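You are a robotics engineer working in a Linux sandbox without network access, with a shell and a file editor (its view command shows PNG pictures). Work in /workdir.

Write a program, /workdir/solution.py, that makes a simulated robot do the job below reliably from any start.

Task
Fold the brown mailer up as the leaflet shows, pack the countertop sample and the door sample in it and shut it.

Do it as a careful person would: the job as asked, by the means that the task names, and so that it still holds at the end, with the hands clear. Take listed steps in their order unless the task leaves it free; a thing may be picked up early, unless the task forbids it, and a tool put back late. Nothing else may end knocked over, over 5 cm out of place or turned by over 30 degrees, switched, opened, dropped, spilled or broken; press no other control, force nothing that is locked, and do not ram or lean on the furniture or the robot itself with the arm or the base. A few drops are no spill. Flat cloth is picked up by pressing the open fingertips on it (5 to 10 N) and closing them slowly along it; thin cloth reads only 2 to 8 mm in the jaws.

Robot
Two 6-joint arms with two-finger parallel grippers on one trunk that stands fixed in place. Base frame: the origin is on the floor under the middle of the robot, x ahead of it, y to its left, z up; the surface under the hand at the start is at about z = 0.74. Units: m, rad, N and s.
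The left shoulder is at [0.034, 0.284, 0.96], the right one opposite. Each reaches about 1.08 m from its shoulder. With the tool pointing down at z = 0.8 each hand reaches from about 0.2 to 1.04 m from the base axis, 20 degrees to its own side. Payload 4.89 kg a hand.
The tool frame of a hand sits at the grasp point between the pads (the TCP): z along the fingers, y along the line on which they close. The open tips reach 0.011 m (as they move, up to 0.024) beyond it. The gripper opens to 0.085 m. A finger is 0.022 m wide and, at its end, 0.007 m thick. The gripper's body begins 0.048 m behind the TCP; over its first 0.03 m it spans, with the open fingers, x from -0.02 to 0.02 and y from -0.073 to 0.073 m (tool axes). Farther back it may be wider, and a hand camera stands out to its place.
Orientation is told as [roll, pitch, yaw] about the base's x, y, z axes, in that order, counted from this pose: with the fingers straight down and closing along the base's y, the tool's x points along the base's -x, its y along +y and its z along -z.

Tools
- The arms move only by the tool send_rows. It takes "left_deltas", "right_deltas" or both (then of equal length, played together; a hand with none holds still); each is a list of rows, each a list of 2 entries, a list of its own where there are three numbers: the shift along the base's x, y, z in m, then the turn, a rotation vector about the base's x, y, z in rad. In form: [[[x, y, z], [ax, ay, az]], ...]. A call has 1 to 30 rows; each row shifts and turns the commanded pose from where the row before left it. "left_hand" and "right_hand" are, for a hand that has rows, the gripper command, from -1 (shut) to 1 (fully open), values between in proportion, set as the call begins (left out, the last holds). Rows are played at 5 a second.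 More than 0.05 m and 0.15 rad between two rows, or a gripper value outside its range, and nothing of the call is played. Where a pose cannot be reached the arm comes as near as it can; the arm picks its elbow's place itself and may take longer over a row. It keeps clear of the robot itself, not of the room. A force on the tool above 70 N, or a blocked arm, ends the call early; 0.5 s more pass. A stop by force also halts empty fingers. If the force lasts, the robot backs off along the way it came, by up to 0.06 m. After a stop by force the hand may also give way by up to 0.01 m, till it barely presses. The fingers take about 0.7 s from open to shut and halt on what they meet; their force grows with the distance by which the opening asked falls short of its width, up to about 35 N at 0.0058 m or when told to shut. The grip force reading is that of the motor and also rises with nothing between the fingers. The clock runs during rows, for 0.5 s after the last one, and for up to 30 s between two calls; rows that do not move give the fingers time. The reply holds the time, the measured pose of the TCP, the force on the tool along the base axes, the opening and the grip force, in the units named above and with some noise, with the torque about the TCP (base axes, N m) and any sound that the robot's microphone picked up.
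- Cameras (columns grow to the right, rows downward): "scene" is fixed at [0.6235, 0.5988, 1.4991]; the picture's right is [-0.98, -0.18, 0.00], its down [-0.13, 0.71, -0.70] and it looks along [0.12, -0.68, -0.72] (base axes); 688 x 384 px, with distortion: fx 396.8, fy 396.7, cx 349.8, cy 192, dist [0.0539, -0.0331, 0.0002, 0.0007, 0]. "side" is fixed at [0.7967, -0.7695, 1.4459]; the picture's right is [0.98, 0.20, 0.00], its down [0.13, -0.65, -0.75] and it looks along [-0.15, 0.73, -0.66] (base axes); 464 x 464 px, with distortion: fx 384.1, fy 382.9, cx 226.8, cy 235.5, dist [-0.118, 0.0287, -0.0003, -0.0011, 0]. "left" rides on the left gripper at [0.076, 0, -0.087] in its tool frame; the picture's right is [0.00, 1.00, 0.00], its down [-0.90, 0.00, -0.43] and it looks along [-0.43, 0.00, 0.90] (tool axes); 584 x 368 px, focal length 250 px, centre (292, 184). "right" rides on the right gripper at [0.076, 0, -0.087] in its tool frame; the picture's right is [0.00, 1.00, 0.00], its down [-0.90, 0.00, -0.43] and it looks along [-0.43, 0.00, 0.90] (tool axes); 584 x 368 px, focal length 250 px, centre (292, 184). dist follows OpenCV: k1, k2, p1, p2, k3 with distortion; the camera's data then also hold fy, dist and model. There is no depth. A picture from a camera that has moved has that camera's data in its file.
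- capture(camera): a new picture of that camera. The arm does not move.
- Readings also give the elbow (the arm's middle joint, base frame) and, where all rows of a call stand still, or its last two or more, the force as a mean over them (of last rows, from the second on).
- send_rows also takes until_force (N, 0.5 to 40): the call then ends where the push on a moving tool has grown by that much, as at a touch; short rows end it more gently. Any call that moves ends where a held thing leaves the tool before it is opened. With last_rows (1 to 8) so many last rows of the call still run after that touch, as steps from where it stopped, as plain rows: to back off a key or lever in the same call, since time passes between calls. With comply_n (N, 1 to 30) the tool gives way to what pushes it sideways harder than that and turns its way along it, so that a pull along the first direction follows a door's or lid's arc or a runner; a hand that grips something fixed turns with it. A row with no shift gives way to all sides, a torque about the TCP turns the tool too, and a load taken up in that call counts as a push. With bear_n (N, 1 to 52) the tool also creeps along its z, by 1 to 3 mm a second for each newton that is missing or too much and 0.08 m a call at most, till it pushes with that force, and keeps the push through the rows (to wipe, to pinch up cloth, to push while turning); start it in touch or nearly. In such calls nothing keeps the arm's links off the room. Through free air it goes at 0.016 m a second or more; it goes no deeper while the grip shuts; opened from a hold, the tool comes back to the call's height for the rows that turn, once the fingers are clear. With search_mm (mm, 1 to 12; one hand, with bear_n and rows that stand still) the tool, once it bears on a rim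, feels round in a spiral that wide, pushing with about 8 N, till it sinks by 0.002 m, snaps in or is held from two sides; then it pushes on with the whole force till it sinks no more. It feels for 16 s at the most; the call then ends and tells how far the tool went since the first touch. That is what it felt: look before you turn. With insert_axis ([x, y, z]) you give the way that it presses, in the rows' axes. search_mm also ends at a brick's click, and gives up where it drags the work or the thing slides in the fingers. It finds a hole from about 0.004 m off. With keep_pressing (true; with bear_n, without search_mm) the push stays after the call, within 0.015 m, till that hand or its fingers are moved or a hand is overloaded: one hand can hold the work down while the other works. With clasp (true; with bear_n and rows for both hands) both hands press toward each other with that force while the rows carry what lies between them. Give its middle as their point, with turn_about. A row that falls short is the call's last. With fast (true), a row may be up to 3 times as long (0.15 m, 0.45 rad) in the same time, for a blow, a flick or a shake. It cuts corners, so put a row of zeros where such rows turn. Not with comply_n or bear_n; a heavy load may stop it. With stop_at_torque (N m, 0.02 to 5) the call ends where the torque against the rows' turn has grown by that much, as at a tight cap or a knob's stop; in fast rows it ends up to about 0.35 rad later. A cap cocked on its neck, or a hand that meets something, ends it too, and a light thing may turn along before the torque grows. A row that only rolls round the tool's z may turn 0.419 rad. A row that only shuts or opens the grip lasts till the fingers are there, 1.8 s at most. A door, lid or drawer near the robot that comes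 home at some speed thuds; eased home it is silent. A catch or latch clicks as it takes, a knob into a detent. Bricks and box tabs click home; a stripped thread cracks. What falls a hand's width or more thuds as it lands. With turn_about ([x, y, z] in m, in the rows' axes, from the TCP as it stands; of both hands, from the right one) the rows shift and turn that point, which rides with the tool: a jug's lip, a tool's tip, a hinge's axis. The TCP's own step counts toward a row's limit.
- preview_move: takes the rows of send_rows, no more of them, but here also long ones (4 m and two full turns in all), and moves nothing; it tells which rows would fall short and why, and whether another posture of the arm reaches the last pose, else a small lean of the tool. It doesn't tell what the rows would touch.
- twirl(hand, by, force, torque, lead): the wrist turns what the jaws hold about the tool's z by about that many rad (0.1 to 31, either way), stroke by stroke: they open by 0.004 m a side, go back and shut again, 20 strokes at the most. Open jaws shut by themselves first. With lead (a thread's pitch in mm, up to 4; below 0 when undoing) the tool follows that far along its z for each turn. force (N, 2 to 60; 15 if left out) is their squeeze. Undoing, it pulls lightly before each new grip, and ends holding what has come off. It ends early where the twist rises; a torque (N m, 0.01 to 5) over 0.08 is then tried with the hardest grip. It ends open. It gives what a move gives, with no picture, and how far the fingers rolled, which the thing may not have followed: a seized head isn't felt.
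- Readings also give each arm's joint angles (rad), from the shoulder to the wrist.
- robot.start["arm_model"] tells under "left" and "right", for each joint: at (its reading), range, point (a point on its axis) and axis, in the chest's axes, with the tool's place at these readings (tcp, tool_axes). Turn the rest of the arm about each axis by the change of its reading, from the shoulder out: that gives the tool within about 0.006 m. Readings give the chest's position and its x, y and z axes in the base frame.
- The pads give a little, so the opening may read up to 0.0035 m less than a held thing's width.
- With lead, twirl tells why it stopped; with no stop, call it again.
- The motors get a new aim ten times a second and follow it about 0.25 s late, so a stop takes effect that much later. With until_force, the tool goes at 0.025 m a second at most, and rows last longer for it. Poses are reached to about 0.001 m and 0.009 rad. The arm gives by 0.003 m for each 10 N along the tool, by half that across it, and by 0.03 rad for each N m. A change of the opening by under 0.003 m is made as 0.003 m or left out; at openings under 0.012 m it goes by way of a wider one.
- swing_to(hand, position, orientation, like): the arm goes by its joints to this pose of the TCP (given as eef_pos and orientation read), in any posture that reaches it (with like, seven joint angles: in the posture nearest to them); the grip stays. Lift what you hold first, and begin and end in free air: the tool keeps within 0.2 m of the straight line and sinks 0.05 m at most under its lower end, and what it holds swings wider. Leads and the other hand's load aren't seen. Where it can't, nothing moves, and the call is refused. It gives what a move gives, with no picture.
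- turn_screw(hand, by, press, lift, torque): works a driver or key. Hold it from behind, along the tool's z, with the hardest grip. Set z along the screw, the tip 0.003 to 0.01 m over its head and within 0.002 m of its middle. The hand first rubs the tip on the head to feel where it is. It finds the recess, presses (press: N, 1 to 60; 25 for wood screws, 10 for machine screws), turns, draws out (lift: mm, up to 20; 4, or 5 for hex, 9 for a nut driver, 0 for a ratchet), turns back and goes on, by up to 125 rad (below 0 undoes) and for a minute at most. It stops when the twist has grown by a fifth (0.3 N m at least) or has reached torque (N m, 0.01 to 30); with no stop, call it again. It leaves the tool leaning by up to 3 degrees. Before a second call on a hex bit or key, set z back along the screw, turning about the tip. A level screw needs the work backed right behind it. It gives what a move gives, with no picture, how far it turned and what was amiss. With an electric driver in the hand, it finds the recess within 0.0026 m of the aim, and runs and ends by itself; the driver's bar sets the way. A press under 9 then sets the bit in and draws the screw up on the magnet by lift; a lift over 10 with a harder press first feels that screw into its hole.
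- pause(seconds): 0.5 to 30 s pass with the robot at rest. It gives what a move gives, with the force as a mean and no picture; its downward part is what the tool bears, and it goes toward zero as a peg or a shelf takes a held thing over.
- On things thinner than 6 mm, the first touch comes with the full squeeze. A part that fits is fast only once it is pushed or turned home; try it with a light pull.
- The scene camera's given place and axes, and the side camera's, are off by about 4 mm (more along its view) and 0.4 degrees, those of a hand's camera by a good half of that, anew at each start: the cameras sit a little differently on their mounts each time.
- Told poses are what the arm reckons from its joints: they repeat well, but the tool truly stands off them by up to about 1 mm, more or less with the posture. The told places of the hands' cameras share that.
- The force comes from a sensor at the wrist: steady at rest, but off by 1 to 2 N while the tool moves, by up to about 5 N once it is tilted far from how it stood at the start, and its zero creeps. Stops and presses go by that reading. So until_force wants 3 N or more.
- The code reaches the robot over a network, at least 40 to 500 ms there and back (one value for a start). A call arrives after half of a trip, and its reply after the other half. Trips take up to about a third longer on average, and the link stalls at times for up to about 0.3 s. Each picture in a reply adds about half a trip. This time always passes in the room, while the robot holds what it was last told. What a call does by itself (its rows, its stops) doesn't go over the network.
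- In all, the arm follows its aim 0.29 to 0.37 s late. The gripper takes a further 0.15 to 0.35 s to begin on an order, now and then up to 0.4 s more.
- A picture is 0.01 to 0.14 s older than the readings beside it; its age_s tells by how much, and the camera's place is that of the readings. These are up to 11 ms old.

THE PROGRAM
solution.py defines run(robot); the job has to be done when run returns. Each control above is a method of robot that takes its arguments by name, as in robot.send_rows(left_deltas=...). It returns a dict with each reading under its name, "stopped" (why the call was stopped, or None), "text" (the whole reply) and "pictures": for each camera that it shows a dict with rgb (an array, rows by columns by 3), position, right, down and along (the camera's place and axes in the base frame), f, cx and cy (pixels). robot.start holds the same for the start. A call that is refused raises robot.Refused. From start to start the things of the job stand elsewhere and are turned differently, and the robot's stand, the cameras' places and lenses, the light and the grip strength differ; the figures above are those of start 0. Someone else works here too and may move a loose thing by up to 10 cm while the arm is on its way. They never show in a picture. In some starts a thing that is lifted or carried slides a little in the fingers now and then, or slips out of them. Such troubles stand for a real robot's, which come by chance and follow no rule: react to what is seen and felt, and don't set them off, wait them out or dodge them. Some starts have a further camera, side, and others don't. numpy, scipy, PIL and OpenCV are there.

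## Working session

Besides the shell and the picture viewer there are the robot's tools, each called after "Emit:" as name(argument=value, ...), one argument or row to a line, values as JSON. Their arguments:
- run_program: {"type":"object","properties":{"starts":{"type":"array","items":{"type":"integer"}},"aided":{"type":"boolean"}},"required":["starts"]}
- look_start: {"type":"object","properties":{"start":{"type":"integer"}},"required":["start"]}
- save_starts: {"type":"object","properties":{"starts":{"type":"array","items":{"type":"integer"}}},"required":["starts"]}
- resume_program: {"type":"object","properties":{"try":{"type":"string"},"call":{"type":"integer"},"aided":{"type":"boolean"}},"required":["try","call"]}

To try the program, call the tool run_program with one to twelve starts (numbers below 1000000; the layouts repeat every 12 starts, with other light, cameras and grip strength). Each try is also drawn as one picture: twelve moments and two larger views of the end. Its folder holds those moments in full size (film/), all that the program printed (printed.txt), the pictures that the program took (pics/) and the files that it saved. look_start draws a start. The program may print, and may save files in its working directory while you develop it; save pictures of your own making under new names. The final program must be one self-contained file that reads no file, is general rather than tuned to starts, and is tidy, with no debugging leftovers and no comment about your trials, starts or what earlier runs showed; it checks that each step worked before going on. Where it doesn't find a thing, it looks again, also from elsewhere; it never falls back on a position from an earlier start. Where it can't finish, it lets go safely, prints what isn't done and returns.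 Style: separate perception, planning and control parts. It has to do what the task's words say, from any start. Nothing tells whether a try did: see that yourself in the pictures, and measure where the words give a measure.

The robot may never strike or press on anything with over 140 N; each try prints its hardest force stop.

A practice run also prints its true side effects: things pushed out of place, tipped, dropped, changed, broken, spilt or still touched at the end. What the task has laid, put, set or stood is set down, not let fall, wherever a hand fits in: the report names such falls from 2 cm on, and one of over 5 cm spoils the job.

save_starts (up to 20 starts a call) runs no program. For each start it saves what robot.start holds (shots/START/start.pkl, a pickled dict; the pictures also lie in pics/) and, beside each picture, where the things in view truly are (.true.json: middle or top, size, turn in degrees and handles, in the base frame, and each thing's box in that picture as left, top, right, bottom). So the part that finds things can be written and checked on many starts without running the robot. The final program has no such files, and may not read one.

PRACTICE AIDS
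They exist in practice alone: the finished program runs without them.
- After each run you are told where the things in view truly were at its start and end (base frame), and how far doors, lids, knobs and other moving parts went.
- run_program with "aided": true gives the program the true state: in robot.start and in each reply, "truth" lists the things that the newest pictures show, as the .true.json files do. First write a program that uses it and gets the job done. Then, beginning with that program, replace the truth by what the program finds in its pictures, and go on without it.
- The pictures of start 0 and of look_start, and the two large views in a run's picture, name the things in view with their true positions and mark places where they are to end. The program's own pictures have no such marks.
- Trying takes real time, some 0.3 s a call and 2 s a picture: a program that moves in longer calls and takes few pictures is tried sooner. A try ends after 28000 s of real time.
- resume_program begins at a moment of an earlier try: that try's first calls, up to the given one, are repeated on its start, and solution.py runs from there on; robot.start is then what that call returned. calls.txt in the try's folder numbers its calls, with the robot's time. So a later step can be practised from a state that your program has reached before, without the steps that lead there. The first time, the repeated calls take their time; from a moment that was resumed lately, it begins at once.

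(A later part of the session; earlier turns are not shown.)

Emit:
resume_program(
  try="033_start5",
  call=267,
  aided=true,
)

```text
start 5: the program ran to its end; ended at 572 s after 17 calls; force stops 0; side effects: none; picture: runs/035_start5/film.png
truly, at the start (base frame, m): brown mailer middle [0.743, 0.166, 0.741], turned -92.0 degrees; countertop sample middle [0.886, -0.089, 0.749], turned 101.0 degrees; brown mailer inside top [0.747, 0.166, 0.743], turned -92.0 degrees; door sample middle [0.8, -0.234, 0.749], turned -53.0 degrees; brown mailer left front ear middle [0.656, 0.292, 0.741], turned to -0.0 degrees (shut 90.0, open 0.0); brown mailer front wall middle [0.65, 0.17, 0.741], turned to 0.0 degrees (shut 90.0, open 0.0); brown mailer left outer wall middle [0.748, 0.297, 0.741], turned to 0.0 degrees (shut 90.0, open 0.0); brown mailer left wall top middle [0.75, 0.333, 0.741], turned to 0.0 degrees (shut 90.0, open 0.0); filter bowl middle [0.74, -0.5, 0.846], turned -90.0 degrees; brown mailer left inner wall middle [0.751, 0.368, 0.741], turned to 0.0 degrees (shut 90.0, open 0.0); brown mailer right front ear middle [0.646, 0.047, 0.741], turned to -0.0 degrees (shut 90.0, open 0.0); brown mailer right inner wall middle [0.735, -0.036, 0.741], turned to 0.0 degrees (shut 90.0, open 0.0); white insert cup middle [0.645, 0.51, 0.773], turned -92.0 degrees; brown mailer left back ear middle [0.841, 0.285, 0.741], turned to 0.0 degrees (shut 90.0, open 0.0); brown mailer right outer wall middle [0.738, 0.035, 0.741], turned to 0.0 degrees (shut 90.0, open 0.0); brown mailer back wall middle [0.837, 0.162, 0.741], turned to -0.0 degrees (shut 90.0, open 0.0)
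truly, at the end (base frame, m): door sample middle [0.678, 0.088, 0.752], turned 0.0 degrees; brown mailer lid middle [0.677, 0.108, 0.804], turned to 91.1 degrees (shut 90.0, open 0.0); brown mailer left back ear middle [0.71, 0.204, 0.772], turned to 89.6 degrees (shut 90.0, open 0.0); brown mailer back wall middle [0.738, 0.108, 0.774], turned to 91.1 degrees (shut 90.0, open 0.0); brown mailer front wall middle [0.615, 0.108, 0.774], turned to 89.2 degrees (shut 90.0, open 0.0); brown mailer tuck flap middle [0.618, 0.108, 0.773], turned to 88.5 degrees (shut 90.0, open 0.0); brown mailer left wall top middle [0.677, 0.204, 0.806], turned to 92.4 degrees (shut 90.0, open 0.0); brown mailer left lid wing middle [0.678, 0.196, 0.78], turned to 89.1 degrees (shut 90.0, open 0.0); brown mailer left inner wall middle [0.677, 0.2, 0.774], turned to 86.9 degrees (shut 90.0, open 0.0); brown mailer right wall top middle [0.677, 0.013, 0.806], turned to 91.2 degrees (shut 90.0, open 0.0); brown mailer left outer wall middle [0.677, 0.207, 0.774], turned to 89.6 degrees (shut 90.0, open 0.0); brown mailer right lid wing middle [0.678, 0.021, 0.78], turned to 89.0 degrees (shut 90.0, open 0.0); brown mailer right inner wall middle [0.677, 0.017, 0.774], turned to 88.2 degrees (shut 90.0, open 0.0); brown mailer right outer wall middle [0.677, 0.01, 0.774], turned to 89.6 degrees (shut 90.0, open 0.0); teal insert cup middle [0.819, 0.51, 0.773], turned -96.0 degrees; teal insert cup middle [0.732, 0.51, 0.773], turned -84.0 degrees
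truly, parts that move: brown mailer left front ear turns from 90 (shut) to 0 (open) degrees: -0 at the start, -0 to -0 on the way, -0 at the end; brown mailer front wall turns from 90 (shut) to 0 (open) degrees: 0 at the start, 0 to 89.6 on the way, 89.2 at the end; brown mailer left outer wall turns from 90 (shut) to 0 (open) degrees: 0 at the start, 0 to 89.6 on the way, 89.6 at the end; brown mailer left wall top turns from 90 (shut) to 0 (open) degrees: 0 at the start, 0 to 93 on the way, 92.4 at the end; brown mailer left inner wall turns from 90 (shut) to 0 (open) degrees: 0 at the start, 0 to 86.9 on the way, 86.9 at the end; brown mailer right front ear turns from 90 (shut) to 0 (open) degrees: -0 at the start, -0 to -0 on the way, -0 at the end; brown mailer right inner wall turns from 90 (shut) to 0 (open) degrees: 0 at the start, 0 to 88.2 on the way, 88.2 at the end; brown mailer left back ear turns from 90 (shut) to 0 (open) degrees: 0 at the start, 0 to 89.6 on the way, 89.6 at the end
```

```bash
cd /workdir; ./lg | grep -v wing
```

```text
/workdir/runs/035_start5 284 571.7 s send_rows
 look Bw=91 Llidwg=88 Rlidwg=88 lid=54 tuckflap=101 | [0.678, 0.108, 0.741] -90.0 t0
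brown mailer back wall [61. 1. 34.] 91.1
brown mailer tuck flap [-50. 0. 108.] 101.3
brown mailer lid [ 11. 0. 101.] 54.3
brown mailer front wall [-62. 0. 34.] 89.5
v 55 115 t=538.3 r tcp=[-20.4 -24.8 125.6] F=[-4.3 -2. 3.2] op=0.0491 Bw=91 Llidwg=88 Rlidwg=88 lid=53 tuckflap=116 | [0.678, 0.109, 0.741] -90.0 t0
 []
v 61 115 t=540.0 r tcp=[-25.2 -24.9 117.1] F=[-2. -0.7 3.4] op=0.0497 Bw=91 Llidwg=88 Rlidwg=88 lid=58 tuckflap=117 | [0.678, 0.109, 0.741] -90.0 t0
 []
v 66 113 t=541.6 r tcp=[-29.7 -25.2 109.9] F=[-0.8 0.5 3.4] op=0.0500 Bw=91 Llidwg=88 Rlidwg=88 lid=63 tuckflap=116 | [0.678, 0.109, 0.741] -90.0 t0
 []
v 70 108 t=543.6 r tcp=[-33.1 -25.1 102.5] F=[-0.7 -0.2 3.6] op=0.0553 Bw=91 Llidwg=88 Rlidwg=88 lid=66 tuckflap=110 | [0.678, 0.109, 0.741] -90.0 t0
 []
brown mailer back wall [61. 1. 34.] 91.2
brown mailer tuck flap [-51. 0. 84.] 110.2
brown mailer lid [ 5. 1. 90.] 65.9
brown mailer front wall [-61. 0. 34.] 89.6
opened t=545.6 r tcp=[-33.2 -24.9 101.7] F=[ 0.5 -0.3 0.4] op=0.0736 Bw=91 Llidwg=88 Rlidwg=88 lid=66 tuckflap=104 | [0.678, 0.108, 0.741] -90.0 t0
up t=547.0 r tcp=[-37.9 -24.9 151.2] F=[ 0.6 -0.3 -0.5] op=0.0736 Bw=91 Llidwg=88 Rlidwg=88 lid=66 tuckflap=104 | [0.678, 0.108, 0.741] -90.0 t0
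 look Bw=91 Llidwg=88 Rlidwg=88 lid=66 tuckflap=104 | [0.678, 0.108, 0.741] -90.0 t0
brown mailer back wall [61. 1. 34.] 91.2
brown mailer tuck flap [-55. 0. 85.] 104.1
brown mailer lid [ 5. 0. 90.] 65.8
brown mailer front wall [-62. 0. 34.] 89.5
78 t=556.6 r tcp=[-39. 0.2 116.8] F=[0.9 0.3 2.7] op=0.0000 Bw=91 Llidwg=89 Rlidwg=89 lid=76 tuckflap=100 | [0.677, 0.108, 0.741] -90.0 t0
85 t=558.4 r tcp=[-41.3 0.4 103.5] F=[0.2 0. 2.9] op=0.0000 Bw=91 Llidwg=89 Rlidwg=89 lid=84 tuckflap=96 | [0.677, 0.108, 0.741] -90.0 t0
 []
90 t=560.2 r tcp=[-41.8 0.5 94.1] F=[-0.2 -0.4 2.5] op=0.0000 Bw=91 Llidwg=89 Rlidwg=89 lid=89 tuckflap=91 | [0.677, 0.108, 0.741] -90.0 t0
 []
pressed t=562.8 r tcp=[-41.9 0.3 89.2] F=[-1.2 -1.6 11. ] op=0.0000 Bw=91 Llidwg=89 Rlidwg=89 lid=91 tuckflap=88 | [0.677, 0.108, 0.741] -90.0 t0
 []
released t=565.2 r tcp=[-42.4 0.2 133.2] F=[ 0. -0.2 -0.4] op=0.0000 Bw=91 Llidwg=89 Rlidwg=89 lid=91 tuckflap=88 | [0.677, 0.108, 0.741] -90.0 t0
end t=571.7 r tcp=[-42.3 0.2 133.2] F=[-0.1 0.4 -0.1] op=0.0000 Bw=91 Llidwg=89 Rlidwg=89 lid=91 tuckflap=88 | [0.677, 0.108, 0.741] -90.0 t0
brown mailer lid [-1. 0. 64.] 91.1
brown mailer back wall [60. 0. 34.] 91.1
brown mailer front wall [-63. 0. 34.] 89.2
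brown mailer tuck flap [-60. 0. 33.] 88.5
```

```bash
cd /workdir; ls; wc -l dev/*.py
```

```text
dev
lg
mk
pics
runs
shots
solution.py
start0
v
   77 dev/base.py
   46 dev/base2.py
   25 dev/cam.py
   55 dev/dry.py
   14 dev/e1.py
    6 dev/e10.py
    7 dev/e11.py
   11 dev/e12.py
   11 dev/e13.py
   18 dev/e2.py
   32 dev/e3.py
   42 dev/e4.py
   36 dev/e5.py
    5 dev/e6.py
    5 dev/e7.py
    7 dev/e8.py
   22 dev/e9.py
  127 dev/kin.py
   15 dev/ortho.py
  346 dev/steps.py
  907 total
```

```bash
cd /workdir; cat dev/base.py dev/base2.py
```

```text
import numpy as np, cv2, time
from scipy.spatial.transform import Rotation as Rot
np.set_printoptions(precision=4,suppress=True,linewidth=200)
R0=np.diag([-1.,1.,-1.])
D=np.pi/180
def rpy2R(o): return Rot.from_euler('xyz',o).as_matrix()@R0
def R2rpy(R): return Rot.from_matrix(R@R0).as_euler('xyz')
def rz(a): return Rot.from_rotvec([0,0,a]).as_matrix()
def ry(a): return Rot.from_rotvec([0,a,0]).as_matrix()
def rx(a): return Rot.from_rotvec([a,0,0]).as_matrix()
def V(*a): return np.array(a,float)
H=('left','right')
_log=open('log.txt','w')
def print(*a):
    _log.write(' '.join(str(x) for x in a)+'\n'); _log.flush()
SHORT={'left':'L','right':'R','front':'F','back':'B','inner':'i','outer':'o','wall':'w','top':'t','ear':'e','lid':'lid','wing':'wg'}
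class B:
    def __init__(s,robot):
        s.r=robot; s.last=robot.start
        if 'left_eef_pos' not in s.last: s.last=robot.pause(seconds=0.5)
        s.sync(); s.things={}; s.note(robot.start); s.note(s.last)
    def sync(s,hs=H):
        if not hasattr(s,'p'): s.p={}; s.R={}
        for h in hs:
            s.p[h]=np.array(s.last[h+'_eef_pos']); s.R[h]=rpy2R(s.last[h+'_orientation'])
    def note(s,r):
        t=r.get('truth') or []
        if isinstance(t,dict): t=t.get('things',[])
        s.cur={x['name']:x for x in t}; s.things.update(s.cur)
    def frame(s):
        m=s.things['brown mailer']; s.yaw=(m['yaw']+90)*D; s.M=rz(s.yaw); s.o=V(m['centre'][0],m['centre'][1],0.74)
    def W(s,u,v,z): return s.o+s.M@V(u,v,z)/1000
    def L(s,p): return s.M.T@(np.array(p)-s.o)*1000
    def angles(s):
        o=[]
        for n,t in s.cur.items():
            if 'now' in t and n.startswith('brown mailer'):
                if abs(t['now'])>=0.5: o.append(''.join(SHORT.get(w,w) for w in n.split()[2:])+'=%.0f'%t['now'])
        m=s.cur.get('brown mailer')
        return ' '.join(sorted(o))+(' | %s %s t%s'%(m['centre'],m['yaw'],m['tilt']) if m else '')
    def look(s,*cams,tag=''):
        for c in cams or ('scene',):
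            r=s.r.capture(camera=c); s.note(r)
        print('  look',tag,s.angles())
    def show(s,h,tag=''):
        r=s.last
        print('%s t=%.1f %s tcp=%s F=%s T=%s op=%.4f'%(tag,r['time'],h[0],np.round(s.L(r[h+'_eef_pos']),1),np.round(s.M.T@np.array(r[h+'_wrist_force']),1),np.round(s.M.T@np.array(r[h+'_ft_torque']),2),r[h+'_opening']), s.angles())
    def play(s,paths,grip=None,step=0.045,ast=0.14,**kw):
        """paths: hand -> list of (p,R), equal length"""
        rows={h:[] for h in paths}; cur={h:(s.p[h],s.R[h]) for h in paths}
        for k in range(len(next(iter(paths.values())))):
            dw={}; n=1
            for h in paths:
                p,R=paths[h][k]; d=np.array(p)-cur[h][0]; w=Rot.from_matrix(R@cur[h][1].T).as_rotvec(); dw[h]=(d,w); cur[h]=(np.array(p,float),R)
                n=max(n,int(np.ceil(max(np.linalg.norm(d)/step,np.linalg.norm(w)/ast))))
            for h in paths: rows[h]+=[[(dw[h][0]/n).tolist(),(dw[h][1]/n).tolist()]]*n
        N=len(next(iter(rows.values())))
        for i in range(0,N,30):
            a={h+'_deltas':rows[h][i:i+30] for h in rows}
            for h,g in (grip or {}).items(): a[h+'_hand']=g
            s.last=s.r.send_rows(**a,**kw); s.note(s.last)
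            if s.last['stopped']:
                print('STOP',s.last['stopped'][:70]); s.sync(list(paths)); return s.last
            if 'out of reach' in s.last['text']:
                print('REACH',[l for l in s.last['text'].split('\n') if 'out of reach' in l]); raise SystemExit
        for h in paths: s.p[h],s.R[h]=cur[h]
        for h in paths:
            e=np.linalg.norm(s.p[h]-s.last[h+'_eef_pos'])
            if e>0.02: print('SHORT',h,e,[l for l in s.last['text'].split('\n') if not l.split(':')[0].replace('left_','').replace('right_','') in ('eef_pos','orientation','wrist_force','ft_torque','opening','finger_force','joint angles','elbow','chest position','chest axes','time')])
        return s.last
    def go(s,h,p,R=None,grip=None,**kw):
        return s.play({h:[(p,s.R[h] if R is None else R)]},grip=None if grip is None else {h:grip},**kw)
    def tip(s,h,uvz,R=None,off=(0,0,0.024),**kw):
        R=s.R[h] if R is None else R
        return s.go(h,s.W(*uvz)-R@V(*off),R,**kw)
    def still(s,h,n=3,grip=None,**kw):
        return s.play({h:[(s.p[h],s.R[h])]*n},grip=None if grip is None else {h:grip},**kw)
def aim(az,el,roll=0):
    return rz(az*D)@ry((el-90)*D)@R0@rz(roll*D)
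def tipz(op):
    y=op*500-5.5; return 11+np.sqrt(57.5**2-y*y)-44
def gcmd(mm): return mm/42.5-1
def unit(a): return a/np.linalg.norm(a)
class C(B):
    ang={}
    def __init__(s,robot):
        super().__init__(robot); s.dry=type(robot).__name__=='Dry'; s.op={h:s.last[h+'_opening']*1000 for h in H}
    def mark(s,tag,*hs,**ang):
        s.ang={**s.ang,**ang}
        if s.dry: s.r.snap(tag,s.ang)
        else:
            for h in hs: s.show(h,tag)
    def pose(s,uvz,R,off=(0,0,24.2)):
        R=s.M@R; return (s.W(*uvz)-R@V(*off)/1000,R)
    def run(s,paths,op=None,step=0.045,ast=0.14,**kw):
        """like play, but goes on after the false 'left the tool' stop"""
        g=None if op is None else {h:gcmd(o) for h,o in op.items()}
        if op: s.op.update(op)
        for k in range(3):
            r=s.play(paths,g,step,ast,**kw)
            if not(r['stopped'] and 'left the tool' in r['stopped']): return r
            h=next(iter(paths)); i=int(np.argmin([np.linalg.norm(p-s.p[h]) for p,R in paths[h]])); paths={h:v[i:] for h,v in paths.items()}
        return r
    def to(s,h,*poses,op=None,**kw): return s.run({h:list(poses)},None if op is None else {h:op},**kw)
    def rel(s,h,d,**kw): return s.to(h,(s.p[h]+s.M@V(*d)/1000,s.R[h]),**kw)
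    def low(s,R,op):
        """offset of the fingertips' middle and how far the lowest corner lies under it"""
        z=tipz(op/1000); return V(0,0,z), 11*abs(R[2,0])+(op/2+7)*abs(R[2,1])
    def tips(s,u,v,z,R,op):
        off,d=s.low(R,op); return s.pose((u,v,z+d),R,off)
    def hold(s,h,N=30):
        F0=V(*s.last[h+'_wrist_force']); kw=dict(bear_n=N,keep_pressing=True,insert_axis=[0,0,-1])
        s.still(h,6,**kw); s.sync([h])
        for k in range(3):
            F=(V(*s.last[h+'_wrist_force'])-F0)*[1,1,0]
            if not s.dry: print('   lateral',F.round(1),s.last[h+'_wrist_force'][2])
            if np.linalg.norm(F)<2: break
            s.play({h:[(s.p[h]+F*0.0003,s.R[h])]*3},**kw); s.sync([h])
    def release(s,h,dz=15):
        s.sync([h]); s.rel(h,(0,0,dz+10),step=0.008); s.sync([h])
    def push(s,P,n,R,op=0):
        """closed fingertip touching the face at P, whose normal n points at the finger"""
        return s.pose(V(*P)+n*(1.4+11*abs(n@R[:,0])+(op/2+7)*abs(n@R[:,1])),R,(0,0,tipz(op/1000)))
```

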